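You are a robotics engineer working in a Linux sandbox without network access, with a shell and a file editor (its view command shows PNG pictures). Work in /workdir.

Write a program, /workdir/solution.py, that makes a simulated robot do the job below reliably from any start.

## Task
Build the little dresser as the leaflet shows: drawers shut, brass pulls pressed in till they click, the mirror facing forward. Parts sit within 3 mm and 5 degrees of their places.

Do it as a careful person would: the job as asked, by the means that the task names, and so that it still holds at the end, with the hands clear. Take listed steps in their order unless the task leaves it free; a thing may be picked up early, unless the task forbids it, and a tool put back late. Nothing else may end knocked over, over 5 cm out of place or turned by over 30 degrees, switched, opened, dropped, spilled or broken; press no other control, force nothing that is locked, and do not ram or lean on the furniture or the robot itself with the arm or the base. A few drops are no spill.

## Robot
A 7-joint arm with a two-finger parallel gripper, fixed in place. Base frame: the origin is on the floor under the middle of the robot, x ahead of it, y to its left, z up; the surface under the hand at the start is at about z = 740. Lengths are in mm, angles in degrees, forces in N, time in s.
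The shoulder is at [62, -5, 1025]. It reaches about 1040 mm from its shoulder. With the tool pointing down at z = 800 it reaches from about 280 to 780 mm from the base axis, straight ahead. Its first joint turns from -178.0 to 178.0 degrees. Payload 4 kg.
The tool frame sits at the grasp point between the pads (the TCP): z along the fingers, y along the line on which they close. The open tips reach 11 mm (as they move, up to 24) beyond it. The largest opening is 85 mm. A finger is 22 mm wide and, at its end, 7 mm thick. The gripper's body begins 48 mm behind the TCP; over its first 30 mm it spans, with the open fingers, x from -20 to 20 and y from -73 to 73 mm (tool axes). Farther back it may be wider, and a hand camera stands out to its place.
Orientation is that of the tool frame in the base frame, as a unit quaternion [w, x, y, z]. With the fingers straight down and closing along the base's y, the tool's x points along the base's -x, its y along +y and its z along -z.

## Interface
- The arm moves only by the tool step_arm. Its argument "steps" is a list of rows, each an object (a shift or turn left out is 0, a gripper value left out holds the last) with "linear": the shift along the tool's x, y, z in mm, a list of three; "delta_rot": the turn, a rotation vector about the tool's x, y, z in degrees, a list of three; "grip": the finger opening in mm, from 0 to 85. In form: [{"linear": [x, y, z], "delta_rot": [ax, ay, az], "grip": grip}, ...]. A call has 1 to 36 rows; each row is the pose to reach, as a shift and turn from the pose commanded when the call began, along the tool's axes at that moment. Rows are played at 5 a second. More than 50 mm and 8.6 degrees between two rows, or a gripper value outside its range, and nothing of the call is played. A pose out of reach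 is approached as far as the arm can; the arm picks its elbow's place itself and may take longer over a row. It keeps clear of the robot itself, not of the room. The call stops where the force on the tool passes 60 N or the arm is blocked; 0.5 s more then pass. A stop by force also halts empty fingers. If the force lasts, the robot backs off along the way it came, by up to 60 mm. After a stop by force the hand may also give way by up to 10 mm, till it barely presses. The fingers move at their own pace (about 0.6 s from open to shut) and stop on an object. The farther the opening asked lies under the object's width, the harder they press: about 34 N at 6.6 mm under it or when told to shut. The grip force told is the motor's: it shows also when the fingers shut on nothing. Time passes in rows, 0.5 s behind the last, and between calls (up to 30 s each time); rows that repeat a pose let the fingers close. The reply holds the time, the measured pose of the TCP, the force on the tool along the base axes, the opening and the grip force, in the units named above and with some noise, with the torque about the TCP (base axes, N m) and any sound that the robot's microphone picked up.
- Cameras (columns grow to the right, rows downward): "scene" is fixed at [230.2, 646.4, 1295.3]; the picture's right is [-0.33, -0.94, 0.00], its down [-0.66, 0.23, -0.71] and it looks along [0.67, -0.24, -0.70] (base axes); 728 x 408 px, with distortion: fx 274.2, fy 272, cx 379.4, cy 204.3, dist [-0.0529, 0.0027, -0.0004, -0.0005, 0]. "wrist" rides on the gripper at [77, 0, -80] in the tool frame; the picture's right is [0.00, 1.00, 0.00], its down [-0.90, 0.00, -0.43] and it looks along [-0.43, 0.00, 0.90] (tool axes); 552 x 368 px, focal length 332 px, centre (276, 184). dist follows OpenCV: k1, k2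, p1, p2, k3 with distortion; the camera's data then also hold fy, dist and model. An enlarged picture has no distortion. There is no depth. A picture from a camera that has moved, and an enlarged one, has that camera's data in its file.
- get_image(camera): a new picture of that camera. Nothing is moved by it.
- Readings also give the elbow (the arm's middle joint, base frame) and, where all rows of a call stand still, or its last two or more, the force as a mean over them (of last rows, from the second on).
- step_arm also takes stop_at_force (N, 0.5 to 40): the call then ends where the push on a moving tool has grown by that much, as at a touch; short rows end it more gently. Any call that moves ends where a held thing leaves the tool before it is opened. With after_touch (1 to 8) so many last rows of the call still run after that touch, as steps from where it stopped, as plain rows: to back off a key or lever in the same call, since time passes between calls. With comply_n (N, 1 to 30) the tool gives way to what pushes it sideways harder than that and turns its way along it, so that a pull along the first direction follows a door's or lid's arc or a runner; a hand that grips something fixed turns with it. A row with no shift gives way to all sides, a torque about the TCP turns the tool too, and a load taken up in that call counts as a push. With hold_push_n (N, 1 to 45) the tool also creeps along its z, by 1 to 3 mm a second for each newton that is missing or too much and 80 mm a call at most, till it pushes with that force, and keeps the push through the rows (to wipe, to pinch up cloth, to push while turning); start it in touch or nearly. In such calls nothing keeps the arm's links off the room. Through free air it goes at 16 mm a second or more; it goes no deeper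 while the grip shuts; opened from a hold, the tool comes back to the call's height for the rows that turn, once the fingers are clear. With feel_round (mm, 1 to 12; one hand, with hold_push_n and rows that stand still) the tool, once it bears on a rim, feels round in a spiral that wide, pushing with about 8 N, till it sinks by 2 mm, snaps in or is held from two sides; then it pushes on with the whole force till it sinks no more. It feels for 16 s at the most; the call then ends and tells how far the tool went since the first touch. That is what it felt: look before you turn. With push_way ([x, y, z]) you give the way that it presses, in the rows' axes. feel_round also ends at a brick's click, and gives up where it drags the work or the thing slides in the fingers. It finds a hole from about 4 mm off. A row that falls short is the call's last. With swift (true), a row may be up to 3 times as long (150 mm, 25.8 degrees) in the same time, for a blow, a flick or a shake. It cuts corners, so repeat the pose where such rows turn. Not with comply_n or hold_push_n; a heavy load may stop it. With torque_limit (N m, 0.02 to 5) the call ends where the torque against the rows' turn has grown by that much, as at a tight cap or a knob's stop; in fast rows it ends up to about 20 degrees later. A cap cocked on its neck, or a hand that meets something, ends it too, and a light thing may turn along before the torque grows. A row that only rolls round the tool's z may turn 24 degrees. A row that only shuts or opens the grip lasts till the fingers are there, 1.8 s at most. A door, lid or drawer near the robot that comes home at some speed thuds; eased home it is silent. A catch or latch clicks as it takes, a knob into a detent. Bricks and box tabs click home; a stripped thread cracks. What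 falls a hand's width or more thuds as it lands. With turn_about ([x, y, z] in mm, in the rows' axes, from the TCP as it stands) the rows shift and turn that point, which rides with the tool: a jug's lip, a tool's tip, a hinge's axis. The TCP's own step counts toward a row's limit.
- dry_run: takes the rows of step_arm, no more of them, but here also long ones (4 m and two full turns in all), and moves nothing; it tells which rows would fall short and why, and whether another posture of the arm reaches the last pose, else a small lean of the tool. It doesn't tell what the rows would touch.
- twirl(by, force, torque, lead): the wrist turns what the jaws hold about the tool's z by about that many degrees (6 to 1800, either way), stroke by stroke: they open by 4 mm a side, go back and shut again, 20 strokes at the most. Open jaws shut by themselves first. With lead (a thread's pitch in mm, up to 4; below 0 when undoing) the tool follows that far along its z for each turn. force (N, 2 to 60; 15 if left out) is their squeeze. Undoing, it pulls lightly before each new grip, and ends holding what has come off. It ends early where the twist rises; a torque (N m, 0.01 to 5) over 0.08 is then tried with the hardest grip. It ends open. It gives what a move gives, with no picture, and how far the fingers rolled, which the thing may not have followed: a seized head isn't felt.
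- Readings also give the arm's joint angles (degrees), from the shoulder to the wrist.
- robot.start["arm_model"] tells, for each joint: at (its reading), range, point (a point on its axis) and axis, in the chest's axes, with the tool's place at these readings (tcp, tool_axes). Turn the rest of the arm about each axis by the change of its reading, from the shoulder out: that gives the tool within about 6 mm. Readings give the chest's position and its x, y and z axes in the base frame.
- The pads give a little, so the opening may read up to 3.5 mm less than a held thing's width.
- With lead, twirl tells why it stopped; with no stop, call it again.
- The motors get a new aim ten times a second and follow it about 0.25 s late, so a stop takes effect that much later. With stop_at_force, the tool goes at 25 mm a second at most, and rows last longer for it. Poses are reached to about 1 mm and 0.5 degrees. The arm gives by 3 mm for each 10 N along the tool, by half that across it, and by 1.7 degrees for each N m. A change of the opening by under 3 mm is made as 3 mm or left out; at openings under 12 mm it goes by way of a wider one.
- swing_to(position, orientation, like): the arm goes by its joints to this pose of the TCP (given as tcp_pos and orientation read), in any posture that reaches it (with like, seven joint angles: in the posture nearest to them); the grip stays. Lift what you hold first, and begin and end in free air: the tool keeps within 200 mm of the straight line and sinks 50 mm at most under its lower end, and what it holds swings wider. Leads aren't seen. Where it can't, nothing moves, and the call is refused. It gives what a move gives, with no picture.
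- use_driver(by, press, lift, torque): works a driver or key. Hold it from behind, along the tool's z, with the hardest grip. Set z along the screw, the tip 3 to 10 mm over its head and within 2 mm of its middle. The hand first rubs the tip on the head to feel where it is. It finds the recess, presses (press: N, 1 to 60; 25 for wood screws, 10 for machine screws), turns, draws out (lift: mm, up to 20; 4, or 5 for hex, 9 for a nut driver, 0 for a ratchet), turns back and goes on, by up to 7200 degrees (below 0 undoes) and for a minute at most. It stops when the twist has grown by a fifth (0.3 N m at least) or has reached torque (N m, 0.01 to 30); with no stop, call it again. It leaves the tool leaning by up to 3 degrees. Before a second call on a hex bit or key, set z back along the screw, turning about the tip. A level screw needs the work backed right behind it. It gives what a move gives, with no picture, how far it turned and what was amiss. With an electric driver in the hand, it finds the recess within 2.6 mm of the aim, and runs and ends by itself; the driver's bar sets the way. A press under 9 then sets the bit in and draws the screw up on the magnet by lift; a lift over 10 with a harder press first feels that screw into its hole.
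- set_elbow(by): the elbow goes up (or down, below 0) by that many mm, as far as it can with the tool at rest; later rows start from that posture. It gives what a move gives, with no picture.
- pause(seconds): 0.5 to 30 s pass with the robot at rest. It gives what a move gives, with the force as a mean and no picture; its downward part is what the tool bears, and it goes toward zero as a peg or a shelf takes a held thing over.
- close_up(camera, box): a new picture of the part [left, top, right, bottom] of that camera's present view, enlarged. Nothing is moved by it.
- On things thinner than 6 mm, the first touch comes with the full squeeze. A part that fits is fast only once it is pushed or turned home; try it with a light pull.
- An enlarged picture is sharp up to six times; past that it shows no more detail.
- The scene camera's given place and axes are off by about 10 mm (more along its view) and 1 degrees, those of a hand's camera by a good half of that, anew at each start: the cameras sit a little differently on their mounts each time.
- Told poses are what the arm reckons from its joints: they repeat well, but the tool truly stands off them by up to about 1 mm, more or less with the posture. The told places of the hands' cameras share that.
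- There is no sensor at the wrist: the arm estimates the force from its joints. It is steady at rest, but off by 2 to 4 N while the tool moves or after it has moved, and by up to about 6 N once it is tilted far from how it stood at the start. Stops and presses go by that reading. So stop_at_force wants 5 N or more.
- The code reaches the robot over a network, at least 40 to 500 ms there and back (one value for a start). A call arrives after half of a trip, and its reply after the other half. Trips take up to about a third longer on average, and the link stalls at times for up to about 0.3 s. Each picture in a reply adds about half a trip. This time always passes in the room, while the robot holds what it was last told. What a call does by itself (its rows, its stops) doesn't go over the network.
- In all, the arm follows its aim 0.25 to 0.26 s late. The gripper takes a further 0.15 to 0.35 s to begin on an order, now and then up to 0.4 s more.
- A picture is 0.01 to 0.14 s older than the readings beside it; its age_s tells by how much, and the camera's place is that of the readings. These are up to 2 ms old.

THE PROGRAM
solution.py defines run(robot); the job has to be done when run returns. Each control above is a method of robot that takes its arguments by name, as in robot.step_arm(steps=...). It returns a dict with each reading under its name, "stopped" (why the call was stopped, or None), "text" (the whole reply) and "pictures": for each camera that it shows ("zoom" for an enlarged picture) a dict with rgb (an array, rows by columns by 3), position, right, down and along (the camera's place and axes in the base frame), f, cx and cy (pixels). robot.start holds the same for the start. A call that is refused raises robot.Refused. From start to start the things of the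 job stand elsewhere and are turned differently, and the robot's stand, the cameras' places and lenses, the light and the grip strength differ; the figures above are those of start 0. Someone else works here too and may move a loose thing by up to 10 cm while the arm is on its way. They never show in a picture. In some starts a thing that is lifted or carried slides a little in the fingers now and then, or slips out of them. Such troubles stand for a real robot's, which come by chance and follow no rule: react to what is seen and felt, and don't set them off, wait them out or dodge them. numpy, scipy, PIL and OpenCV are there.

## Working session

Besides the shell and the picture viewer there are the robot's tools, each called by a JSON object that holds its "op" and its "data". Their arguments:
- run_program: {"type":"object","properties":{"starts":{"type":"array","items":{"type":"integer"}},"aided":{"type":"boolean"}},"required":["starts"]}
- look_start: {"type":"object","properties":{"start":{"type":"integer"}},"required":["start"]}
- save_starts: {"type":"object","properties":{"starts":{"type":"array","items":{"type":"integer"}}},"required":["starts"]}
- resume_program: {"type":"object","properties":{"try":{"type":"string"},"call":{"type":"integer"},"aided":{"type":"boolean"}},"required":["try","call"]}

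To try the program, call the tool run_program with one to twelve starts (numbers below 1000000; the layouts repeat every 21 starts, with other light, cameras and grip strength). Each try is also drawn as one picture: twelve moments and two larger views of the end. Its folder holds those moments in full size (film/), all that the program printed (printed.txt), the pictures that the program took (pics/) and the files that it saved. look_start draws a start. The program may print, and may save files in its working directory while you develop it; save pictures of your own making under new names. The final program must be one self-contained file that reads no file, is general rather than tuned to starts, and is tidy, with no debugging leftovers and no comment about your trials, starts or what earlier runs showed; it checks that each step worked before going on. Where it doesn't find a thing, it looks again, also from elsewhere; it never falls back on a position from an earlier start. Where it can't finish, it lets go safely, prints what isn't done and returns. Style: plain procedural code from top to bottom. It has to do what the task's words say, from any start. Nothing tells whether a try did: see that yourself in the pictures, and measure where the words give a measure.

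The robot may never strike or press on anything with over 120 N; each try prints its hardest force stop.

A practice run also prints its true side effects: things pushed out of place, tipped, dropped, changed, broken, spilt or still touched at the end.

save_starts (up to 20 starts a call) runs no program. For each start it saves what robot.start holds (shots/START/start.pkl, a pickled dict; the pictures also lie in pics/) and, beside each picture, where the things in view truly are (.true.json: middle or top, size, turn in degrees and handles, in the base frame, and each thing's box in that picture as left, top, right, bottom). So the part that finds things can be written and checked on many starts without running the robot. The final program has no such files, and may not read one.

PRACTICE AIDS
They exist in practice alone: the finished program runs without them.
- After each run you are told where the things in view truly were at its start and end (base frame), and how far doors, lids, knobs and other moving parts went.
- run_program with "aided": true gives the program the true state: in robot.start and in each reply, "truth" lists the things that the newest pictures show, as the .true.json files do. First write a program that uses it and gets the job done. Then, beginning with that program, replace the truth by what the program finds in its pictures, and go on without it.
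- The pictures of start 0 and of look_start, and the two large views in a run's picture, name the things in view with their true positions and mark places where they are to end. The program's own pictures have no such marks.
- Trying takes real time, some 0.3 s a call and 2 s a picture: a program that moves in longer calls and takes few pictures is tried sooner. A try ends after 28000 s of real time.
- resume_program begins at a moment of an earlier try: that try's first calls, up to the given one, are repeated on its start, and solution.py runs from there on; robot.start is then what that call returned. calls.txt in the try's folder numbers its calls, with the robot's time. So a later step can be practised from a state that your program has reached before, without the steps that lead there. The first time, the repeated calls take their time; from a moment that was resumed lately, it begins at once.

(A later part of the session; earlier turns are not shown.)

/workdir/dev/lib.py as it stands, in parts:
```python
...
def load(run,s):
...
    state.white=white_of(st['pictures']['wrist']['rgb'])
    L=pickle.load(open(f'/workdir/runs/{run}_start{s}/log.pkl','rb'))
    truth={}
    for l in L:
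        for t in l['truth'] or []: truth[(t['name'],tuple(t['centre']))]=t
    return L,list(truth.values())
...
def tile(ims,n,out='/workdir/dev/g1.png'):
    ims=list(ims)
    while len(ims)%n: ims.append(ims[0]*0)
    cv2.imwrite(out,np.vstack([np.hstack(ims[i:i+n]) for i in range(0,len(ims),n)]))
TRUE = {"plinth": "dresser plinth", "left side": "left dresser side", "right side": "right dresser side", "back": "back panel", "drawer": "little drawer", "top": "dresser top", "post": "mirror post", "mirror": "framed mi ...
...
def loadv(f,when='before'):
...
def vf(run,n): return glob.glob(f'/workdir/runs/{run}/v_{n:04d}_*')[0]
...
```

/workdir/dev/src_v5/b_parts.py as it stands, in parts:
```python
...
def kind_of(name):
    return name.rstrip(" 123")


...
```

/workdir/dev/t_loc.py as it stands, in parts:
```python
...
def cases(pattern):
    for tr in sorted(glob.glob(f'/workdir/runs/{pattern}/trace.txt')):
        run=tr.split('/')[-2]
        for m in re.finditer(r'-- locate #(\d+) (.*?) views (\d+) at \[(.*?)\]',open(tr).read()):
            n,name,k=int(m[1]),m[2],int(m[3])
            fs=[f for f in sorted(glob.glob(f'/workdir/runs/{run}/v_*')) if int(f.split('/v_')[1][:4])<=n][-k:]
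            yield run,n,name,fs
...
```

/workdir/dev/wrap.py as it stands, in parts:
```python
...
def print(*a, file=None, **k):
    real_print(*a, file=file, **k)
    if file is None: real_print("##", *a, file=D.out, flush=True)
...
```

```bash
cd /workdir; sed -n '/== forced/,$p' runs/033_start129/trace.txt | cut -c1-170 | head -70; for s in 131 132; do echo; sed -n '/== forced/,/== drawer 1/p' runs/033_start$s/trace.txt | cut -c1-150 | head -50;  grep -e "-- inspect" -e touch_up runs/033_start$s/trace.txt | cut -c1-220; done
```

```text
== forced back 55
-- plan #55 back -4 w6 tool [-40.   0. 120.   0. 170.   0.]  1s
 #56 take g60 at [179.9, 300.2, 962.5] F [1 0 0] w 60.4  
!#58 take swing_to at [170.8, 596.3, 972.4] F [ 1 -1  4] w 60.4  
 v61 rack refine 0.80/737 0.2 -0.2 -0.1 0.0 0.0 -0.1 e -0.2 0.2 -0.1 -0.1
 v62 back _stock 0.97/396 -0.6 0.0 -0.0 -3.6 -0.0 0.1 e 0.2 -0.5 -0.8 -0.0 tilt 4
 #63 take g34 at [135.6, 701.7, 940.4] F [ 0 -1  0] w 34.4  
 #64 take [ 1.4 -0.2 54.9] at [141.2, 707.8, 885.7] F [ 0 -2  1] w 34.4  
!#65 take [ 0. -0. 20.] at [143.6, 710.1, 866.2] F [2 2 4] w 34.4  
 #66 take g0 at [143.6, 710.0, 866.2] F [ 2 -1  2] w 6.0  
 #67 lift [ -5.9  -0.  -33.5] at [143.9, 709.4, 900.6] F [ 2  0 -3] w 6.0  
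!#68 set_down swing_to at [188.1, 665.0, 916.1] F [2 3 1] w 0.0 the held thing left the tool 
## the back slipped out of the fingers
-- recover #68 lost ['back'] held None
 #69 withdraw g30.0 at [188.1, 665.0, 916.1] F [2 3 1] w 30.0  
 v85 rack refine 0.69/1042 0.3 0.1 1.0 0.0 0.1 0.1 e 0.1 0.2 1.0 0.0
-- locate #85 back views 3 at [232. 659. 773.] up [ 0.   -0.98 -0.18] share 0.57 e -0.4 -10.2 -1.4 0.2 6s
-- locate #104 back views 4 at [146. 770. 741.] up [ 0.94 -0.3   0.15] share 0.34 e 26.0 134.9 -34.2 74.3 9s
-- locate #115 back views 2 at [115. 710. 813.] up [-0.93 -0.01 -0.36] share 0.24 e -40.0 123.9 -39.6 15.8 3s
   refused swing_to it found no way there; nothing moved
 #148 views_from [ -18.8 -119.6   -8. ] at [96.3, 420.7, 1166.6] F [1 0 1] w 30.0  
 v171 rack refine 0.72/273 -0.6 1.0 -0.0 0.0 0.0 -0.1 e -0.5 1.3 -0.0 -0.1
-- locate #171 back views 1 at [ 95. 696. 894.] up [-0.5   0.25 -0.83] share 0.22 e 8.8 152.9 -116.6 -4.5 2s
-- locate #184 back views 3 at [230. 660. 741.] up [0.05 0.94 0.35] share 0.60 e -1.0 -21.2 -5.9 0.7 6s
-- locate #203 back views 4 at [134. 792. 750.] up [ 1.  0. -0.] share 0.42 e -12.1 -161.4 35.1 55.3 9s
-- locate #218 back views 1 at [1000.   76.  831.] up [0.98 0.11 0.19] share 0.39 e -139.3 663.8 689.6 -63.9 1s
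-- locate #221 back views 2 at [1027.   89.  804.] up [0.08 0.27 0.96] share 0.23 e -631.0 740.8 -112.1 -28.1 3s
-- locate #224 back views 3 at [1026.   91.  809.] up [ 0.05 -0.26 -0.97] share 0.21 e -618.6 -747.8 123.1 -27.0 6s
!#226 views_from swing_to at [672.9, -85.3, 1080.3] F [4 1 0] w 30.0  
-- locate #228 back views 1 at [941.  25. 841.] up [ 0.33  0.07 -0.94] share 0.49 e -278.4 -881.3 -241.8 -13.6 2s
-- locate #231 back views 2 at [998.  55. 805.] up [ 0.15 -0.05  0.99] share 0.12 e -258.0 933.4 131.5 -6.1 3s
-- locate #234 back views 3 at [1010.   53.  847.] up [-0.3   0.4  -0.87] share -0.06 e 241.0 929.6 242.8 -6.3 5s
 v284 rack refine 0.78/265 0.2 -0.3 0.1 0.0 -0.0 0.0 e -0.4 0.9 0.1 -0.1
-- locate #284 back views 1 at [ 79. 670. 912.] up [-0.93 -0.26  0.25] share 0.20 e -85.4 -154.2 119.2 -38.7 2s
-- locate #296 back views 3 at [266. 678. 727.] up [ 0.52 -0.79 -0.33] share 0.40 e -35.0 33.0 -24.4 -74.7 6s
-- locate #301 back views 1 at [1025.   84.  842.] up [-0.09 -0.19 -0.98] share 0.28 e -723.3 -657.6 110.8 -35.1 1s
-- locate #305 back views 2 at [1032.   93.  814.] up [-0.14  0.23 -0.96] share 0.24 e 629.1 753.6 34.9 -28.2 3s
-- locate #316 back views 3 at [ 711. -290.  840.] up [ 0.9  -0.39 -0.16] share -0.05 e -264.6 -958.1 385.3 -62.6 6s
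-- locate #329 back views 3 at [ 799. -250.  802.] up [-0.01 -0.02 -1.  ] share -0.00 e 248.0 -1043.7 -26.0 3.4 6s
-- locate #334 back views 4 at [904. -64. 855.] up [-0.99  0.07  0.15] share 0.17 e -139.3 -972.7 138.0 18.8 8s
Traceback (most recent call last):
  File "solution.py", line 2773, in experiment
    set_down(name, rest)
    ~~~~~~~~^^^^^^^^^^^^
  File "solution.py", line 2260, in set_down
    go_to(tool(depth + 35), tool(0))
    ~~~~~^^^^^^^^^^^^^^^^^^^^^^^^^^^
  File "solution.py", line 2170, in go_to
    if not travel(goal, *later):
           ~~~~~~^^^^^^^^^^^^^^
  File "solution.py", line 519, in travel
    swing(goal, end)
    ~~~~~^^^^^^^^^^^
  File "solution.py", line 2702, in swing
    real_swing(tool, joints)
    ~~~~~~~~~~^^^^^^^^^^^^^^
  File "solution.py", line 497, in swing
    arrived = heed(reply, tool)
  File "solution.py", line 395, in heed
    raise Trouble(f"the {name} slipped out of the fingers")
<run_path>.Trouble: the back slipped out of the fingers

During handling of the above exception, another exception occurred:

Traceback (most recent call last):
  File "solution.py", line 2748, in run
    begin(robot); prepare(); experiment()
                             ~~~~~~~~~~^^
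  File "solution.py", line 2777, in experiment
    print(t); recover()

== forced back 52
-- plan #52 back -2 w6 tool [ 30.   0. 120. 180.   0.   0.]  1s
 #53 take g60 at [345.8, -55.5, 963.2] F [-2 -2 -1] w 60.4  
 v57 rack refine 0.81/732 -0.1 -0.3 0.6 -0.0 -0.1 0.1 e 1.7 1.6 0.6 0.3
 v58 back _stock 0.95/395 -0.1 0.1 -0.1 -3.6 0.0 0.0 e 1.5 -1.7 -0.3 0.3 tilt 4
 #59 take g34 at [601.1, 273.5, 941.4] F [-1  0 -1] w 34.4  
 #60 take [-0.2 -0.6 55.4] at [601.3, 274.7, 885.4] F [-2  0  1] w 34.4  
 #61 take [ 0. -0. 20.] at [600.9, 274.3, 865.5] F [-2 -1  0] w 34.4  
 #62 take g0 at [600.9, 274.2, 865.7] F [-2 -1  0] w 6.0  
 #63 lift [  0.   0. -34.] at [601.4, 274.4, 899.2] F [-3  0 -2] w 6.0  
 v67 back t_held 0.95/141 -0.3 0.2 0.1 0.0 -0.1 -0.1 e 1.8 -1.5 0.1 0.1
 v67 rack refine 0.94/772 -0.0 0.8 0.2 -0.1 -0.0 -0.0 e 1.7 2.4 0.2 0.2
 #68 set_down [ 0.6 -0.2 30.4] at [591.3, 146.6, 884.5] F [-1  0 -2] w 6.0  
!#69 set_down [ 0.   0.  21.6] at [591.4, 147.1, 865.7] F [-2  0 -1] w 6.0 stopped in row 23: touch 
 #70 set_down [-0.  -0.  -0.7] at [591.7, 147.1, 866.4] F [-3  0 -1] w 6.0  
 #71 let_go g34 at [591.8, 147.2, 866.5] F [-3  0  0] w 34.0  
 #72 let_go [  0.   0. -75.] at [591.4, 147.2, 941.5] F [-2  0  0] w 34.0  
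 v78 rack refine 0.72/943 0.1 -1.0 -0.7 -0.0 -0.0 -0.0 e 1.8 1.4 -0.7 0.2
 v78 back nexpr> 0.33/177 3.7 -3.6 0.1 0.0 4.0 0.0 e -4.4 39.0 17.1 0.2 tilt 27
 v78 back nexpr> 0.30/196 -0.3 -1.7 -1.0 -0.2 -1.1 -0.0 e -2.3 41.7 16.2 0.2 tilt 27
 v78 back nexpr> 0.41/216 -9.8 -2.0 1.5 -0.1 -4.4 0.0 e -2.7 47.1 19.0 0.2 tilt 27
 v78 back nexpr> 0.16/209 0.7 -1.9 -0.8 1.6 5.4 0.1 e -4.2 23.2 4.6 0.2 tilt 27
 v78 back nexpr> 0.18/207 -2.4 2.9 -0.6 1.3 -0.1 0.0 e 0.9 24.9 4.1 0.2 tilt 27
 v78 back nexpr> 0.17/198 -2.8 -1.0 -0.8 1.8 -6.9 -0.1 e -3.5 25.1 4.0 0.2 tilt 27
 v78 back nexpr> 0.92/161 2.9 1.6 -0.6 0.4 10.1 0.2 e 0.5 -4.5 0.9 0.4 tilt 27
 v78 back nexpr> 0.98/166 -0.6 1.0 0.6 -0.2 5.0 0.0 e 0.4 -2.8 0.7 0.2 tilt 27
 v78 back nexpr> 0.98/166 -0.6 1.0 0.6 -0.2 -2.0 0.0 e 0.4 -2.7 0.7 0.2 tilt 27
== back from call 78, real 247 s
-- plan #78 back -2 w6 tool [ 30.   0. 120. 180.   0.   0.]  1s
 #79 take g60 at [566.1, 218.7, 1015.4] F [-3  0  0] w 60.0  
 v83 back _stock 0.98/271 0.6 -0.1 -0.2 0.5 0.0 0.0 e 1.0 -3.4 0.5 0.3 tilt 27
 #84 take g34 at [585.9, 63.7, 921.8] F [ 0  0 -1] w 34.0  
 #85 take [-0.1  1.2 55.3] at [586.8, 86.9, 871.3] F [-2 -2  0] w 34.0  
 #86 take [ 0.  0. 20.] at [588.0, 96.1, 853.1] F [-2 -1 -1] w 34.0  
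 #87 take g0 at [588.1, 96.6, 853.5] F [-1  1  0] w 6.0  
 #88 lift [ -0.1 -15.2 -30.4] at [587.7, 96.0, 887.1] F [-1  0 -2] w 6.0  
!#89 put_in swing_to at [472.7, 75.3, 1070.2] F [-2 -1 -4] w 6.0  
 v93 back t_held 0.97/137 -0.4 0.2 0.1 0.1 -0.2 -0.1 e 0.1 -1.3 0.3 -0.1
 v93 plinth resser 0.92/798 -0.2 -0.4 0.1 0.0 -0.0 0.0 e -0.1 -1.2 1.5 -0.1
 v93 left side resser 0.90/48 -0.1 0.0 0.0 0.0 -0.0 -0.1 e -0.5 -0.7 0.9 0.1
 v93 right side resser 0.94/469 -0.2 -0.1 -0.0 0.0 0.1 -0.1 e -0.5 -2.1 0.6 -0.2
 #94 put_in [-0.5  0.1 -0.7] at [435.6, 35.0, 1050.6] F [ 0 -1 -3] w 6.0  
 #95 put_in [-0.3 -0.1 35. ] at [435.8, 35.0, 1015.0] F [-3 -1  0] w 6.0  
 v97 back t_held 0.97/134 -0.6 0.2 0.1 0.1 -0.2 -0.1 e 0.3 -1.5 -0.1 -0.1
 v97 plinth resser 0.96/751 -0.1 -0.3 -0.2 -0.0 0.0 0.1 e -0.2 -1.5 1.2 -0.1
 v97 left side resser 0.84/35 -0.0 0.0 0.0 -0.0 -0.1 -0.1 e -0.8 -1.0 0.7 0.0
 v97 right side resser 0.96/428 -0.1 0.0 -0.0 0.0 0.0 -0.0 e -0.6 -2.4 0.3 -0.2
 #98 put_in [0.6 0.6 2.5] at [437.2, 34.5, 1013.1] F [-2  1  0] w 6.0  
 #99 wriggle [-0.2 -0.1  5. ] at [436.7, 34.9, 1008.0] F [-2 -1  0] w 6.0  
 #100 wriggle [-0.   0.2  1.4] at [437.1, 34.8, 1006.9] F [-2  0 -1] w 6.0  
-- inspect rie[-0.1  0.8 -0.1] lee[ 0.6  1.7 -0.5] bak[ 0.4  0.3 -0.7] dr1[0.4 0.3 0.7] dr2[-1.1 -0.1 -0.4] dr3[ 0.4  0.3 -0.9] top[ 0.5  2.  -0.3] po1[ 0.8  2.4 -0.7] po2[ 0.8  1.8 -1. ] mir[ 0.2  2.3 -0.4]
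!#567 touch_up g30 at [461.7, -132.1, 1118.8] F [-3 -1 -4] w 30.0  
 #570 touch_up [-0. -0. 75.] at [424.7, 11.2, 1025.4] F [-2 -1  0] w 30.0  
 #571 touch_up g0 at [424.7, 11.2, 1025.5] F [-2  0  0] w 8.0  
 #572 touch_up [-0. -0. -3.] at [424.7, 11.2, 1027.8] F [-1 -1 -2] w 8.0  
 #573 touch_up [ 2.2 -0.  -0. ] at [426.2, 12.9, 1028.2] F [-1 -1 -2] w 8.0  
 #574 touch_up [0. 0. 3.] at [426.4, 13.0, 1025.7] F [-2 -1  0] w 8.0  
 #575 touch_up g30 at [426.4, 12.9, 1025.7] F [-2 -1  0] w 30.4  
 #576 touch_up [ -2.2   0.  -75. ] at [425.0, 12.2, 1100.8] F [-2 -2 -2] w 30.4  
-- inspect rie[ 0.1  0.6 -0.1] lee[ 0.6  1.5 -0.4] bak[ 0.4  0.1 -0.6] dr1[0.6 0.1 0.9] dr2[-1.3 -0.5 -0.7] dr3[ 0.4 -0.1 -1.3] top[ 0.6  1.5 -0.2] po1[ 1.   2.1 -0.7] po2[ 0.9  1.4 -0.8] mir[ 2.7  1.6 -0.3]
 #588 touch_up g30 at [461.6, -131.8, 1118.1] F [-1 -2  0] w 29.6  
 #591 touch_up [ 0.  0. 75.] at [427.0, 12.7, 1024.9] F [-3  0 -1] w 29.6  
 #592 touch_up g0 at [427.1, 12.7, 1025.2] F [-2  1 -1] w 8.0  
 #593 touch_up [-0. -0. -3.] at [426.8, 12.4, 1027.9] F [-2  1 -2] w 8.0  
 #594 touch_up [-2.7  0.   0. ] at [424.0, 11.4, 1028.1] F [-2  1 -2] w 8.0  
 #595 touch_up [0. 0. 3.] at [423.9, 11.5, 1025.4] F [-2  1 -2] w 8.0  
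 #596 touch_up g30 at [423.9, 11.5, 1025.4] F [-2  1 -1] w 30.4  
 #597 touch_up [  2.7  -0.  -75. ] at [427.7, 12.1, 1100.4] F [-2  0 -2] w 30.4  
-- inspect rie[ 0.   0.6 -0. ] lee[ 0.6  1.2 -0.5] bak[ 0.4  0.1 -0.6] dr1[0.6 0.1 1. ] dr2[-1.4 -0.4 -0.9] dr3[ 0.4 -0.1 -1.7] top[ 0.5  1.6 -0.2] po1[ 1.1  2.  -0.8] po2[ 0.9  1.5 -0.7] mir[-1.2  1.7 -0.2]

== forced back 49
-- plan #49 back -2 w6 tool [ 30.   0. 120. 180.   0.   0.]  1s
 #50 take g60 at [638.3, 62.6, 963.4] F [ 1  1 -2] w 60.1  
 v53 rack refine 0.81/662 0.0 0.1 0.2 -0.0 -0.1 -0.1 e -1.0 -0.2 0.2 -0.3
 v54 back _stock 0.95/397 -0.3 -0.0 -0.1 -3.6 -0.0 0.1 e -0.6 1.0 -0.5 -0.3 tilt 4
 #55 take g34 at [621.9, 361.9, 941.0] F [ 0 -1  1] w 33.9  
 #56 take [-0.6  0.1 54.6] at [621.5, 362.0, 885.8] F [-1  2  0] w 33.9  
 #57 take [ 0.  0. 20.] at [621.3, 361.8, 866.3] F [1 2 0] w 33.9  
 #58 take g0 at [621.3, 361.7, 866.3] F [1 1 1] w 5.9  
 #59 lift [  0.   0. -34.] at [621.7, 362.3, 900.0] F [ 0  1 -2] w 5.9  
 v66 back t_held 0.94/117 -0.3 -0.0 0.1 -0.1 -0.2 0.1 e 1.6 -0.1 -1.0 -0.1
 v66 rack refine 0.94/635 0.1 -0.6 0.0 0.1 0.0 0.1 e -0.8 -0.8 0.0 -0.3
 #67 set_down [-0.5 -0.2 29.5] at [566.5, 381.2, 885.7] F [0 1 2] w 5.9  
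!#68 set_down [ 0.1 -0.  21.5] at [566.7, 381.2, 866.3] F [-1  0  6] w 5.9  
!#69 set_down [-0.   0.  -0.7] at [566.7, 381.2, 866.3] F [0 0 5] w 5.9  
 #70 let_go g34 at [566.9, 381.5, 865.2] F [-2  0  2] w 33.9  
 #71 let_go [  0.   0. -75.] at [566.5, 380.9, 939.8] F [ 0  1 -1] w 33.9  
 v79 rack refine 0.88/978 0.1 0.7 -0.2 0.0 -0.1 -0.1 e -0.7 -0.1 -0.2 -0.3
 v79 back nexpr> 0.55/200 3.7 -1.5 -1.0 -0.2 -1.6 -0.1 e 1.5 -26.7 4.4 0.5
 v79 back nexpr> 0.55/195 -1.3 -3.8 -0.9 4.6 -5.7 -1.1 e 8.9 -28.1 5.8 -0.2
 v79 back nexpr> 0.60/245 -6.6 -4.9 -0.9 -0.5 -9.8 -0.2 e 4.6 -30.5 6.1 0.4
 v79 back nexpr> 0.73/175 0.3 1.2 -0.3 0.7 6.7 -0.2 e -0.3 0.1 -1.0 0.4
 v79 back nexpr> 0.73/174 -0.2 0.4 -0.5 0.2 -0.1 -0.3 e 0.1 -0.1 -1.2 0.4
 v79 back nexpr> 0.71/174 -0.6 0.0 -0.3 0.0 -6.8 -0.4 e 0.3 -0.3 -1.0 0.3
 v79 back nexpr> 0.35/209 2.3 -2.4 -0.3 3.3 3.6 0.7 e 6.1 20.5 2.8 1.3
 v79 back nexpr> 0.35/184 -3.2 -2.6 -0.7 5.8 -0.4 1.1 e 8.9 18.2 1.9 1.8
 v79 back nexpr> 0.34/184 -9.3 -3.4 -0.7 4.2 -4.1 0.6 e 8.0 16.1 0.5 1.4
== back from call 79, real 221 s
-- plan #79 back -2 w6 tool [ 30.   0. 120. 180.   0.   0.]  1s
 #80 take g60 at [536.4, 411.9, 1015.4] F [0 0 0] w 60.1  
 v83 rack refine 0.94/660 -0.0 -0.4 0.1 0.0 0.1 0.0 e -0.8 -0.5 0.1 -0.3
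 v84 back _stock 0.98/275 -0.2 -0.1 -0.1 -0.1 -0.0 0.0 e 0.2 -0.0 -0.8 0.4
 #85 take g34 at [565.9, 381.7, 940.0] F [1 1 2] w 33.9  
 #86 take [-1.2 -0.  54.4] at [567.0, 380.8, 885.9] F [1 1 2] w 33.9  
 #87 take [ 0.  0. 20.] at [567.3, 380.9, 865.7] F [-2  0  2] w 33.9  
 #88 take g0 at [567.4, 381.0, 865.9] F [-2  0  2] w 5.9  
 #89 lift [  0.   0. -34.] at [567.5, 381.1, 899.8] F [ 0  0 -1] w 5.9  
 v96 back t_held 0.97/112 -0.7 0.0 0.1 -0.1 -0.0 0.0 e 0.5 -1.0 -1.2 0.3
 v96 plinth resser 0.96/647 -0.1 -0.4 0.2 0.1 -0.0 0.0 e -0.0 -0.8 1.0 0.2
 v96 left side resser 0.93/41 -0.1 0.0 0.0 -0.0 0.0 -0.3 e 0.6 -0.9 0.9 0.1
 v96 right side resser 0.88/395 -0.0 0.1 -0.0 0.1 -0.0 -0.1 e 0.5 -0.3 0.4 -0.0
 #97 put_in [-0.2 -0.  -1. ] at [515.8, 34.6, 1050.6] F [0 1 0] w 5.9  
 #98 put_in [-0.1  0.  35. ] at [516.0, 34.4, 1015.9] F [-1  2  2] w 5.9  
 v100 back t_held 0.96/113 -0.7 0.1 0.1 -0.0 -0.0 -0.0 e 0.7 -1.1 -1.2 0.3
 v100 plinth resser 0.92/644 0.2 0.1 0.1 0.1 0.1 0.1 e 0.2 -0.7 1.1 0.3
 v100 left side resser 0.90/29 -0.2 0.2 0.0 -0.0 0.0 -0.1 e 0.8 -0.9 1.0 0.1
 v100 right side resser 0.95/329 -0.2 0.0 -0.0 0.0 0.1 -0.0 e 0.7 -0.2 0.4 0.1
 #101 put_in [0.3 0.3 2.2] at [515.2, 34.5, 1013.5] F [-1  1  1] w 5.9  
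 #102 wriggle [-0.2 -0.1  5. ] at [516.0, 34.3, 1008.5] F [ 0  2 -1] w 5.9  
 #103 wriggle [-0.   0.2  1.4] at [515.7, 34.4, 1007.8] F [0 1 0] w 5.9  
-- inspect rie[-0.6  0.2  0.1] lee[-0.4  0.7  0.6] bak[ 0.6 -0.2  0.3] dr1[0.9 0.3 0.6] dr2[-0.5 -0.3  0.5] dr3[ 0.6 -0.1  0.3] top[-0.   1.3  0.3] po1[-0.4  1.3  0.1] po2[ 0.2  1.5 -0.4] mir[ 0.9  1.5 -0.9]
 #473 touch_up g30 at [603.5, -8.6, 1116.8] F [-1  2  1] w 30.4  
 #478 touch_up [ 0.  0. 75.] at [536.2, 46.0, 1024.4] F [-2  2  2] w 30.4  
 #479 touch_up g0 at [536.3, 46.0, 1024.6] F [-2  2  2] w 8.2  
 #480 touch_up [ 0.   0.1 -3. ] at [536.3, 46.0, 1026.8] F [-1  3  0] w 8.2  
 #481 touch_up [-2.2 -0.  -0. ] at [537.9, 45.9, 1027.1] F [-2  2  0] w 8.2  
 #482 touch_up [-0.  -0.1  3. ] at [538.1, 46.0, 1024.6] F [-1  1  2] w 8.2  
 #483 touch_up g30 at [538.1, 46.0, 1024.6] F [-1  1  1] w 30.0  
 #484 touch_up [  2.2   0.  -75. ] at [536.1, 45.2, 1099.7] F [-2  1 -1] w 30.0  
-- inspect rie[-0.7 -0.1  0.3] lee[-0.5  0.4  0.5] bak[ 0.5 -0.5  0.4] dr1[ 0.9 -0.1  1. ] dr2[-0.5 -0.7  0.1] dr3[ 0.4 -0.4 -0.1] top[-0.1  1.2  0. ] po1[-0.3  1.2 -0.2] po2[-0.   1.3 -0.5] mir[-0.9  1.3 -0.5]
```

View /workdir/runs/033_start129/film.png

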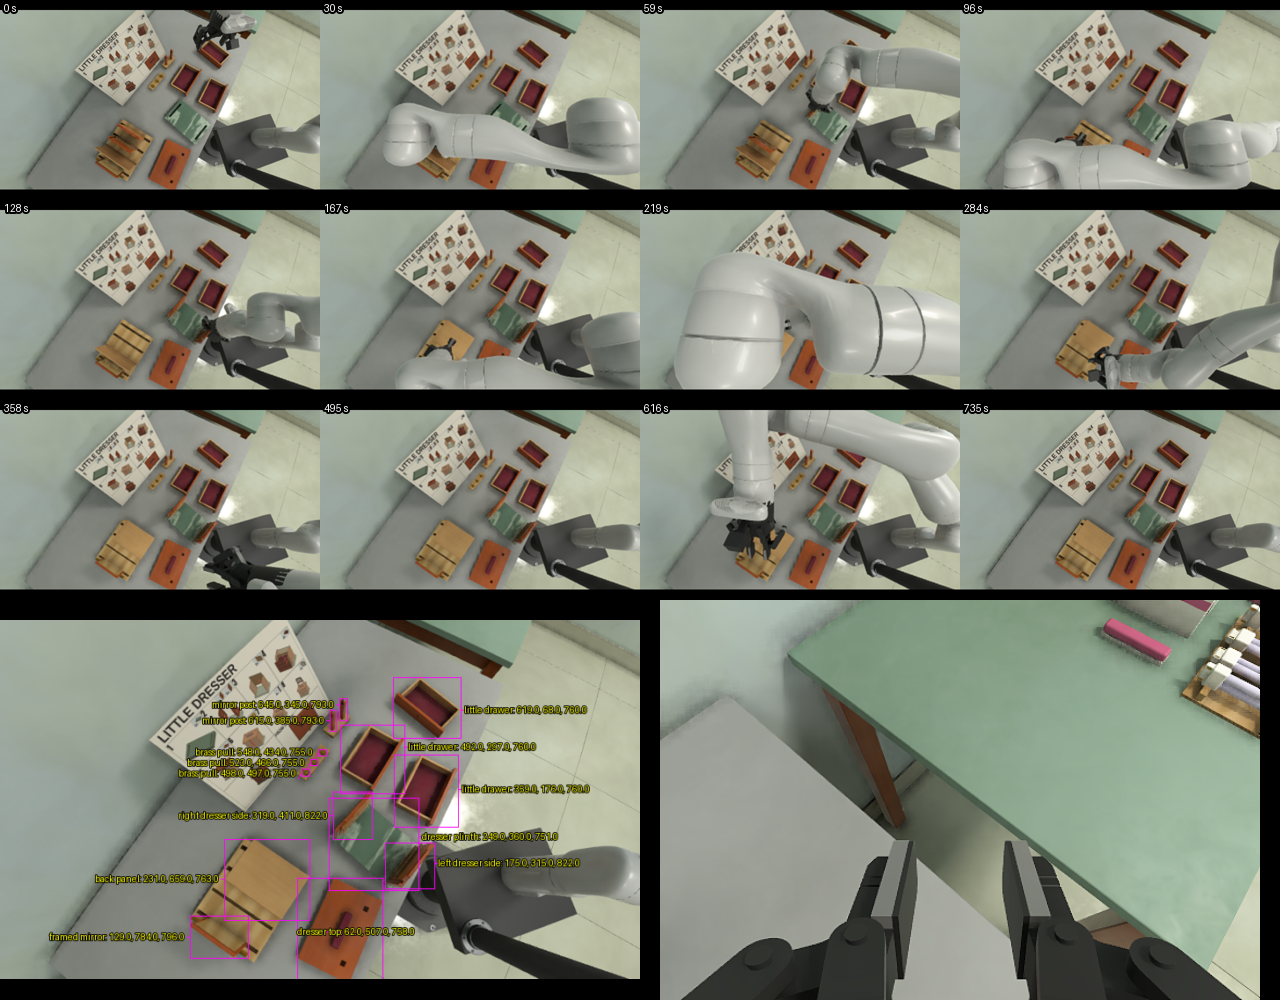

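```bash
cd /workdir; cat dev/lib.py; ls runs/033_start129 | grep "^v_0\(0[6-9]\|1[01]\)"; ls dev
```

```text
import pickle,time,sys,glob
for f in sorted(glob.glob('/workdir/src/*.py')): exec(compile(open(f).read(),f,'exec'))
state.doubt=0; state.balks=[]; state.joint_errors=np.zeros(7); camera_of=lambda v:v.camera
np.set_printoptions(precision=2,suppress=True,linewidth=190)
PAL=np.array([(128,128,128),(0,200,0),(0,60,255),(120,200,240),(200,0,200),(0,255,255),(255,200,0)],np.float32)
def load(run,s):
    st=pickle.load(open(f'/workdir/shots/{s%21}/start.pkl','rb')); begin(SimpleNamespace(start=st,Refused=KeyError))
    state.white=white_of(st['pictures']['wrist']['rgb'])
    L=pickle.load(open(f'/workdir/runs/{run}_start{s}/log.pkl','rb'))
    truth={}
    for l in L:
        for t in l['truth'] or []: truth[(t['name'],tuple(t['centre']))]=t
    return L,list(truth.values())
def overlay(view,items,sc=2):
    im=cv2.resize((255*(view.rgb[:,:,::-1]/255.)**.75).astype(np.uint8),None,fx=sc,fy=sc,interpolation=cv2.INTER_CUBIC)
    for name,frame in items:
        l=edge_lines(name,dict(items),view,5)
        if not l or not len(l.seen): continue
        gap,w=nearest_edges(l,1.5)
        for p,g,ww,b in zip(l.pixels,gap,w,l.border):
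            ok=abs(g)<1.3 and ww>(.15 if b else .05)
            cv2.circle(im,tuple(np.rint(((p+.5)*sc-.5)*8).astype(int)),8,((0,255,0) if b else (255,255,0)) if ok else ((0,0,255) if b else (255,0,255)),-1,cv2.LINE_AA,3)
    return im
def tile(ims,n,out='/workdir/dev/g1.png'):
    ims=list(ims)
    while len(ims)%n: ims.append(ims[0]*0)
    cv2.imwrite(out,np.vstack([np.hstack(ims[i:i+n]) for i in range(0,len(ims),n)]))
TRUE = {"plinth": "dresser plinth", "left side": "left dresser side", "right side": "right dresser side", "back": "back panel", "drawer": "little drawer", "top": "dresser top", "post": "mirror post", "mirror": "framed mirror", "pull": "brass pull", "rack": "panel rack", "post holder": "post holder", "pull holder": "knob holder", "leaflet": "dresser leaflet"}
def true_of(T,name,frame):
    c=middle_of(name,frame); ts=[t for t in T if t['name']==TRUE[kind_of(name)]]
    return min(ts,key=lambda t:np.linalg.norm(c-t['centre'])) if ts else None
def err(T,name,frame):
    t=true_of(T,name,frame)
    return ((middle_of(name,frame)-t['centre'])@frame[:3,:3]).round(1) if t else None
def loadv(f,when='before'):
    v=pickle.load(open(f,'rb')); state.joint_errors=np.zeros(7); vars(state).update(v[when]); return view_of(v['shot']),v['shot'].get('truth') or []
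def vf(run,n): return glob.glob(f'/workdir/runs/{run}/v_{n:04d}_*')[0]
def loadc(f):
    step,n,snap=pickle.load(open(f,'rb')); state.joint_errors=np.zeros(7); vars(state).update(snap); return step
def crop(v,name,frame,size=300,dots=True,margin=25):
    p=pixels_of(v,corners_of(name,frame)); c=(p.min(0)+p.max(0))/2; h=np.ptp(p,axis=0).max()/2+margin; k=size/2/h
    M=np.array([[k,0,size/2-k*c[0]],[0,k,size/2-k*c[1]]])
    im=cv2.warpAffine(np.uint8(255*(v.rgb[:,:,::-1]/255)**.7),M,(size,size),flags=cv2.INTER_CUBIC)
    l=dots and edge_lines(name,{**things_near(frame[:3,3]),name:frame},v,5)
    if l:
        for q in l.pixels: cv2.circle(im,tuple(np.rint(M@np.r_[q,1]).astype(int)),1,(255,255,0),-1)
    return im
v_0061_back_sight_stock.pkl
v_0062_back_zoom_on.pkl
v_0075_back_views_from.pkl
v_0079_back_views_from.pkl
v_0085_back_views_from.pkl
v_0089_back_views_from.pkl
v_0093_back_views_from.pkl
v_0098_back_views_from.pkl
v_0104_back_views_from.pkl
v_0110_back_views_from.pkl
v_0115_back_views_from.pkl
base.py
cal.pkl
cal0.npy
cal0.py
dims.py
drops
e1.py
e2.py
e3.py
e4.py
e5.py
e6.py
e7.py
e8.py
e9.py
e_.py
ed.py
fit0.png
fit1.png
fit2.png
fit3.png
fit4.png
fit5.png
fit6.png
fitk0.png
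fitk1.png
fitk2.png
g1.png
g2.png
grid.py
kin.py
lib.py
mk.py
mk_cal.py
mk_drops.py
nav.py
o.txt
o0.txt
o1.txt
o2.txt
ov0.png
ov1.png
overview.py
p1.py
p2.py
r1.py
r2.py
rect.py
run8.sh
src_v1
src_v2
src_v3
src_v4
src_v5
t1.py
t2.py
t3.py
t4.py
t5.py
t6.py
t7.py
t8.py
t9.py
t_arm.py
t_arm2.py
t_cal.py
t_cal2.py
t_dbg.py
t_drop.py
t_end.py
t_end2.py
t_held.py
t_kin.py
t_lane.py
t_leaf.py
t_loc.py
t_p.py
t_p2.py
t_plan.py
t_plan.py.new
t_see.py
t_sh.py
tr.sh
variant.py
vis.py
wrap.py
x1.py
x2.py
x3.py
x4.py
x5.py
x6.py
x_survey.py
```

```bash
cd /workdir; export OMP_NUM_THREADS=1; cat dev/t_loc.py | head -60; cat > dev/t_flat.py <<'EOF'
exec(open('/workdir/dev/lib.py').read())
ims=[]
for n in (75,79,85,89,93,98,104):
    v,T=loadv(vf('033_start129',n)); 
    t=[t for t in T if t['name']=='back panel']; print(n,t)
    ims.append(np.uint8(255*(v.rgb[:,:,::-1]/255)**.8))
tile(ims,3)
EOF
python3 dev/t_flat.py
```

```text
exec(open('/workdir/dev/lib.py').read())
import re
def cases(pattern):
    for tr in sorted(glob.glob(f'/workdir/runs/{pattern}/trace.txt')):
        run=tr.split('/')[-2]
        for m in re.finditer(r'-- locate #(\d+) (.*?) views (\d+) at \[(.*?)\]',open(tr).read()):
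            n,name,k=int(m[1]),m[2],int(m[3])
            fs=[f for f in sorted(glob.glob(f'/workdir/runs/{run}/v_*')) if int(f.split('/v_')[1][:4])<=n][-k:]
            yield run,n,name,fs
def load_case(name,fs):
    L=[loadv(f,'before') for f in fs]; state.poses.pop(name,None)
    return [l[0] for l in L],[t for l in L for t in l[1]]
def tilt(F): return round(float(np.degrees(np.arccos(np.clip(F[2,2],-1,1)))))
def verdict(T,name,F):
    t=true_of(T,name,F)
    return f"e {err(T,name,F)} tilt {tilt(F)}/{t['tilt']} yaw {bearing(F[:3,0]):.0f}/{t['yaw']:.0f}" if t else 'no truth'
75 [{'name': 'back panel', 'centre': [231.0, 659.0, 763.0], 'size': [179.0, 6.0, 127.0], 'yaw': 42.0, 'tilt': 90, 'foot_top_z': [760.0, 766.0]}]
79 [{'name': 'back panel', 'centre': [231.0, 659.0, 763.0], 'size': [179.0, 6.0, 127.0], 'yaw': 42.0, 'tilt': 90, 'foot_top_z': [760.0, 766.0]}]
85 [{'name': 'back panel', 'centre': [231.0, 659.0, 763.0], 'size': [179.0, 6.0, 127.0], 'yaw': 42.0, 'tilt': 90, 'foot_top_z': [760.0, 766.0]}]
89 [{'name': 'back panel', 'centre': [231.0, 659.0, 763.0], 'size': [179.0, 6.0, 127.0], 'yaw': 42.0, 'tilt': 90, 'foot_top_z': [760.0, 766.0]}]
93 [{'name': 'back panel', 'centre': [231.0, 659.0, 763.0], 'size': [179.0, 6.0, 127.0], 'yaw': 42.0, 'tilt': 90, 'foot_top_z': [760.0, 766.0]}]
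98 [{'name': 'back panel', 'centre': [231.0, 659.0, 763.0], 'size': [179.0, 6.0, 127.0], 'yaw': 42.0, 'tilt': 90, 'foot_top_z': [760.0, 766.0]}]
104 [{'name': 'back panel', 'centre': [231.0, 659.0, 763.0], 'size': [179.0, 6.0, 127.0], 'yaw': 42.0, 'tilt': 90, 'foot_top_z': [760.0, 766.0]}]
```

View /workdir/dev/g1.png

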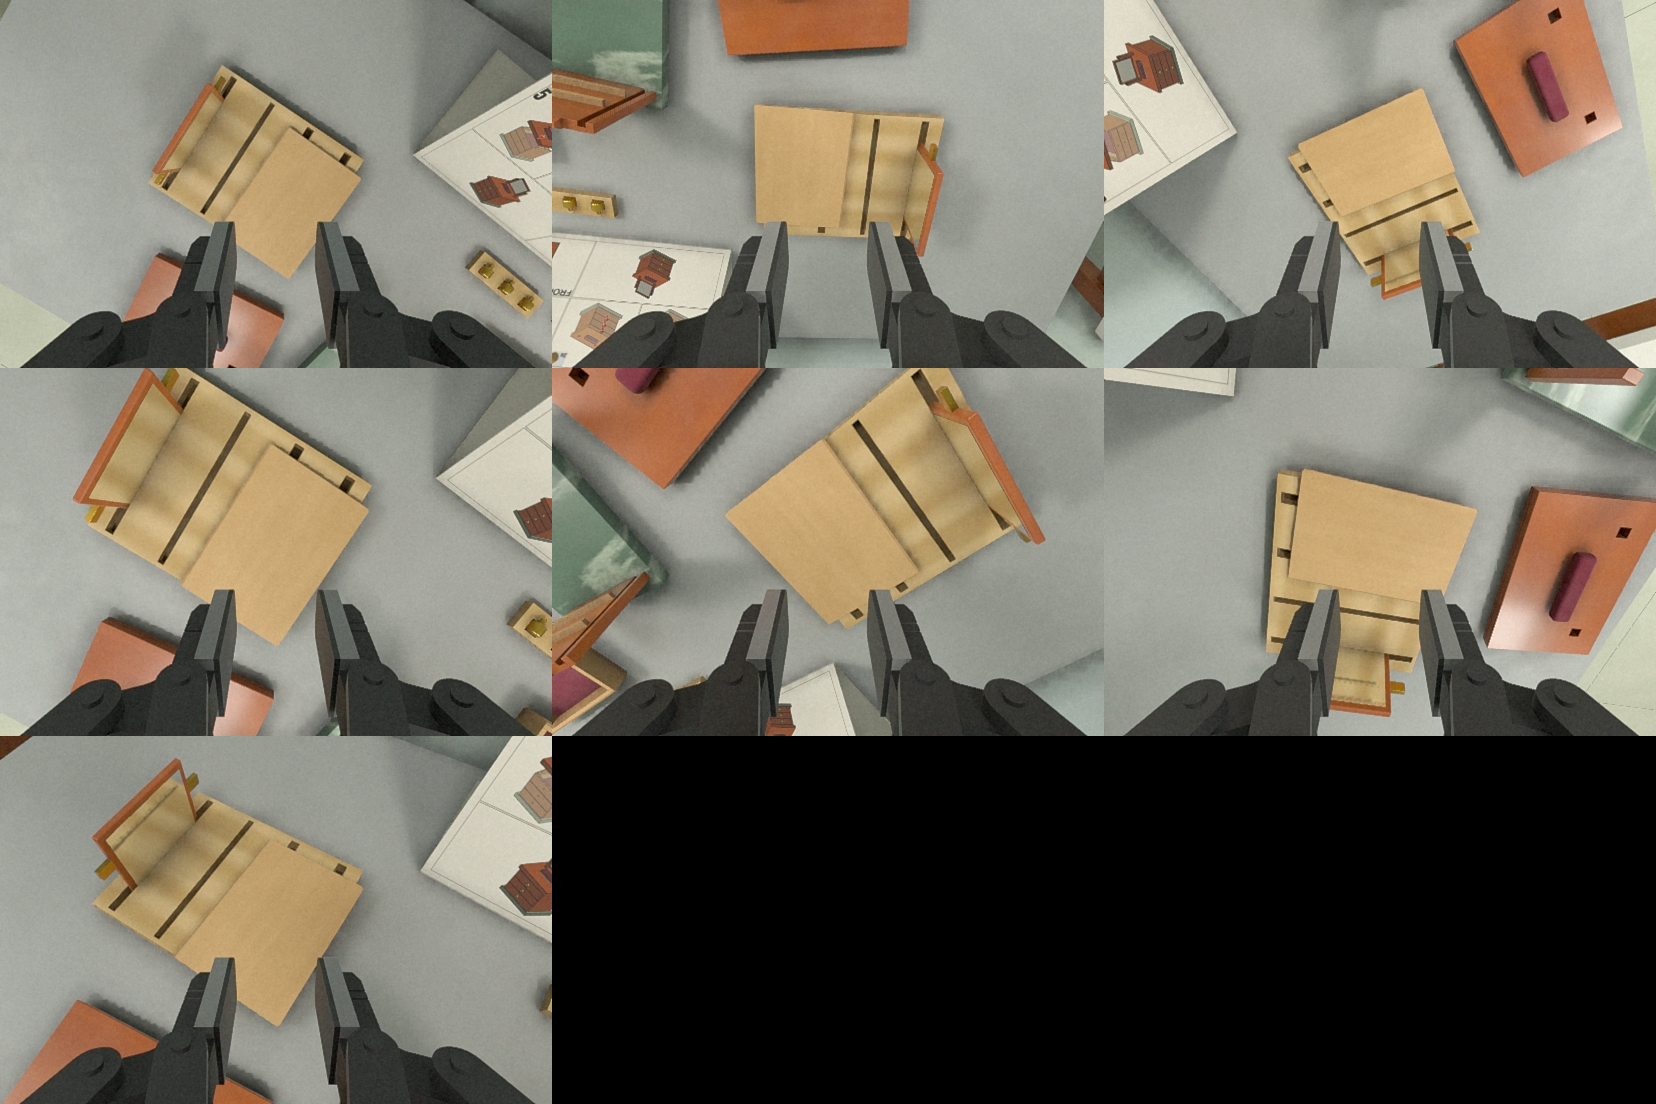

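```bash
cd /workdir; export OMP_NUM_THREADS=1; cat > dev/t_flat.py <<'EOF'
exec(open('/workdir/dev/t_loc.py').read())
import os
C=[]
for run,n,name,fs in cases('0[23]*'):
    if name not in sys.argv[1].split(',') or not fs: continue
    v=pickle.load(open(fs[-1],'rb'))
    ts=[t for f in fs for t in (pickle.load(open(f,'rb'))['shot'].get('truth') or []) if t['name']==TRUE[kind_of(name)]]
    if len(ts)<len(fs) or len(fs)<2: continue
    C.append((run,n,name,fs,ts[-1]))
    print(run,n,name,len(fs),ts[-1]['centre'],ts[-1]['tilt'])
pickle.dump(C,open('/workdir/dev/cases_%s.pkl'%sys.argv[1].split(',')[0],'wb'))
EOF
python3 dev/t_flat.py back
```

```text
023_start2 31 back 3 [247.0, 532.0, 765.0] 92
023_start2 45 back 4 [247.0, 532.0, 765.0] 92
027_start124 156 back 3 [212.0, 636.0, 763.0] 90
027_start124 176 back 4 [212.0, 636.0, 763.0] 90
027_start124 199 back 3 [212.0, 636.0, 763.0] 90
027_start124 219 back 4 [212.0, 636.0, 763.0] 90
027_start124 242 back 3 [212.0, 636.0, 763.0] 90
027_start124 262 back 4 [212.0, 636.0, 763.0] 90
029_start105 224 back 4 [557.0, 441.0, 763.0] 90
029_start105 245 back 4 [557.0, 441.0, 763.0] 90
029_start105 268 back 3 [557.0, 441.0, 763.0] 90
029_start105 288 back 4 [557.0, 441.0, 763.0] 90
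029_start105 319 back 3 [558.0, 409.0, 763.0] 90
029_start105 339 back 4 [558.0, 409.0, 763.0] 90
029_start105 391 back 3 [574.0, 371.0, 804.0] 27
029_start105 410 back 4 [574.0, 371.0, 804.0] 27
029_start106 124 back 3 [584.0, 328.0, 810.0] 9
029_start106 144 back 4 [584.0, 328.0, 810.0] 9
029_start107 139 back 3 [252.0, 664.0, 763.0] 90
029_start107 158 back 4 [252.0, 664.0, 763.0] 90
029_start107 221 back 2 [252.0, 664.0, 763.0] 90
029_start107 241 back 4 [252.0, 664.0, 763.0] 90
029_start107 265 back 3 [252.0, 664.0, 763.0] 90
029_start107 274 back 2 [252.0, 664.0, 763.0] 90
029_start107 296 back 4 [252.0, 664.0, 763.0] 90
029_start107 348 back 2 [252.0, 664.0, 763.0] 90
029_start107 369 back 4 [252.0, 664.0, 763.0] 90
029_start107 394 back 2 [252.0, 664.0, 763.0] 90
029_start107 397 back 3 [252.0, 664.0, 763.0] 90
029_start107 410 back 2 [252.0, 664.0, 763.0] 90
029_start107 466 back 2 [252.0, 664.0, 763.0] 90
029_start107 480 back 4 [252.0, 664.0, 763.0] 90
029_start107 502 back 2 [252.0, 664.0, 763.0] 90
029_start107 505 back 3 [252.0, 664.0, 763.0] 90
029_start107 520 back 3 [252.0, 664.0, 763.0] 90
029_start107 538 back 4 [252.0, 664.0, 763.0] 90
029_start107 545 back 5 [252.0, 664.0, 763.0] 90
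029_start107 568 back 3 [252.0, 664.0, 763.0] 90
029_start107 577 back 2 [252.0, 664.0, 763.0] 90
029_start107 597 back 4 [252.0, 664.0, 763.0] 90
029_start107 650 back 2 [252.0, 664.0, 763.0] 90
029_start107 669 back 4 [252.0, 664.0, 763.0] 90
029_start107 685 back 2 [252.0, 664.0, 763.0] 90
029_start107 688 back 3 [252.0, 664.0, 763.0] 90
029_start107 700 back 2 [252.0, 664.0, 763.0] 90
029_start107 704 back 3 [252.0, 664.0, 763.0] 90
029_start107 765 back 2 [252.0, 664.0, 763.0] 90
029_start107 785 back 4 [252.0, 664.0, 763.0] 90
029_start107 805 back 2 [252.0, 664.0, 763.0] 90
029_start107 808 back 3 [252.0, 664.0, 763.0] 90
029_start107 825 back 3 [252.0, 664.0, 763.0] 90
029_start107 838 back 3 [252.0, 664.0, 763.0] 90
029_start108 134 back 3 [162.0, 642.0, 763.0] 90
029_start108 154 back 4 [162.0, 642.0, 763.0] 90
029_start108 176 back 3 [162.0, 642.0, 763.0] 90
029_start108 196 back 4 [162.0, 642.0, 763.0] 90
029_start108 218 back 3 [162.0, 642.0, 763.0] 90
029_start108 238 back 4 [162.0, 642.0, 763.0] 90
029_start108 271 back 3 [152.0, 661.0, 763.0] 90
029_start108 291 back 4 [152.0, 661.0, 763.0] 90
029_start110 123 back 3 [573.0, 198.0, 763.0] 90
029_start110 137 back 4 [573.0, 198.0, 763.0] 90
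029_start110 156 back 3 [573.0, 198.0, 763.0] 90
029_start110 170 back 4 [573.0, 198.0, 763.0] 90
029_start110 189 back 3 [573.0, 198.0, 763.0] 90
029_start110 205 back 4 [573.0, 198.0, 763.0] 90
029_start110 219 back 4 [573.0, 198.0, 763.0] 90
029_start110 247 back 3 [588.0, 170.0, 763.0] 90
029_start110 261 back 4 [588.0, 170.0, 763.0] 90
029_start112 198 back 3 [529.0, 505.0, 809.0] 38
029_start112 212 back 3 [529.0, 505.0, 809.0] 38
029_start112 270 back 3 [579.0, 319.0, 804.0] 27
029_start112 287 back 4 [579.0, 319.0, 804.0] 27
031_start129 194 back 3 [200.0, 709.0, 804.0] 27
031_start129 203 back 2 [200.0, 709.0, 804.0] 27
031_start129 271 back 2 [194.0, 721.0, 804.0] 27
031_start129 276 back 3 [194.0, 721.0, 804.0] 27
031_start129 279 back 4 [194.0, 721.0, 804.0] 27
031_start129 332 back 2 [194.0, 721.0, 804.0] 27
031_start129 344 back 2 [194.0, 721.0, 804.0] 27
031_start129 359 back 3 [194.0, 721.0, 804.0] 27
031_start129 421 back 3 [235.0, 672.0, 804.0] 27
031_start129 426 back 4 [235.0, 672.0, 804.0] 27
031_start129 480 back 3 [235.0, 672.0, 804.0] 27
031_start129 489 back 2 [235.0, 672.0, 804.0] 27
031_start129 516 back 2 [235.0, 672.0, 804.0] 27
031_start129 530 back 3 [235.0, 672.0, 804.0] 27
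031_start129 535 back 4 [235.0, 672.0, 804.0] 27
031_start129 538 back 5 [235.0, 672.0, 804.0] 27
031_start129 603 back 3 [235.0, 672.0, 804.0] 27
031_start129 608 back 4 [235.0, 672.0, 804.0] 27
031_start129 635 back 3 [235.0, 672.0, 804.0] 27
031_start129 653 back 4 [235.0, 672.0, 804.0] 27
031_start129 660 back 2 [235.0, 672.0, 804.0] 27
031_start129 675 back 3 [235.0, 672.0, 804.0] 27
031_start129 684 back 2 [235.0, 672.0, 804.0] 27
031_start129 699 back 3 [235.0, 672.0, 804.0] 27
031_start129 762 back 3 [235.0, 672.0, 804.0] 27
031_start129 771 back 2 [235.0, 672.0, 804.0] 27
031_start129 796 back 2 [235.0, 672.0, 804.0] 27
031_start129 800 back 3 [235.0, 672.0, 804.0] 27
031_start129 807 back 2 [235.0, 672.0, 804.0] 27
031_start129 869 back 3 [235.0, 672.0, 804.0] 27
031_start129 884 back 3 [235.0, 672.0, 804.0] 27
033_start129 85 back 3 [231.0, 659.0, 763.0] 90
033_start129 104 back 4 [231.0, 659.0, 763.0] 90
033_start129 115 back 2 [231.0, 659.0, 763.0] 90
033_start129 184 back 3 [231.0, 659.0, 763.0] 90
033_start129 203 back 4 [231.0, 659.0, 763.0] 90
033_start129 221 back 2 [231.0, 659.0, 763.0] 90
033_start129 224 back 3 [231.0, 659.0, 763.0] 90
033_start129 231 back 2 [231.0, 659.0, 763.0] 90
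033_start129 234 back 3 [231.0, 659.0, 763.0] 90
033_start129 296 back 3 [231.0, 659.0, 763.0] 90
033_start129 305 back 2 [231.0, 659.0, 763.0] 90
033_start129 316 back 3 [231.0, 659.0, 763.0] 90
033_start129 329 back 3 [231.0, 659.0, 763.0] 90
033_start129 334 back 4 [231.0, 659.0, 763.0] 90
```

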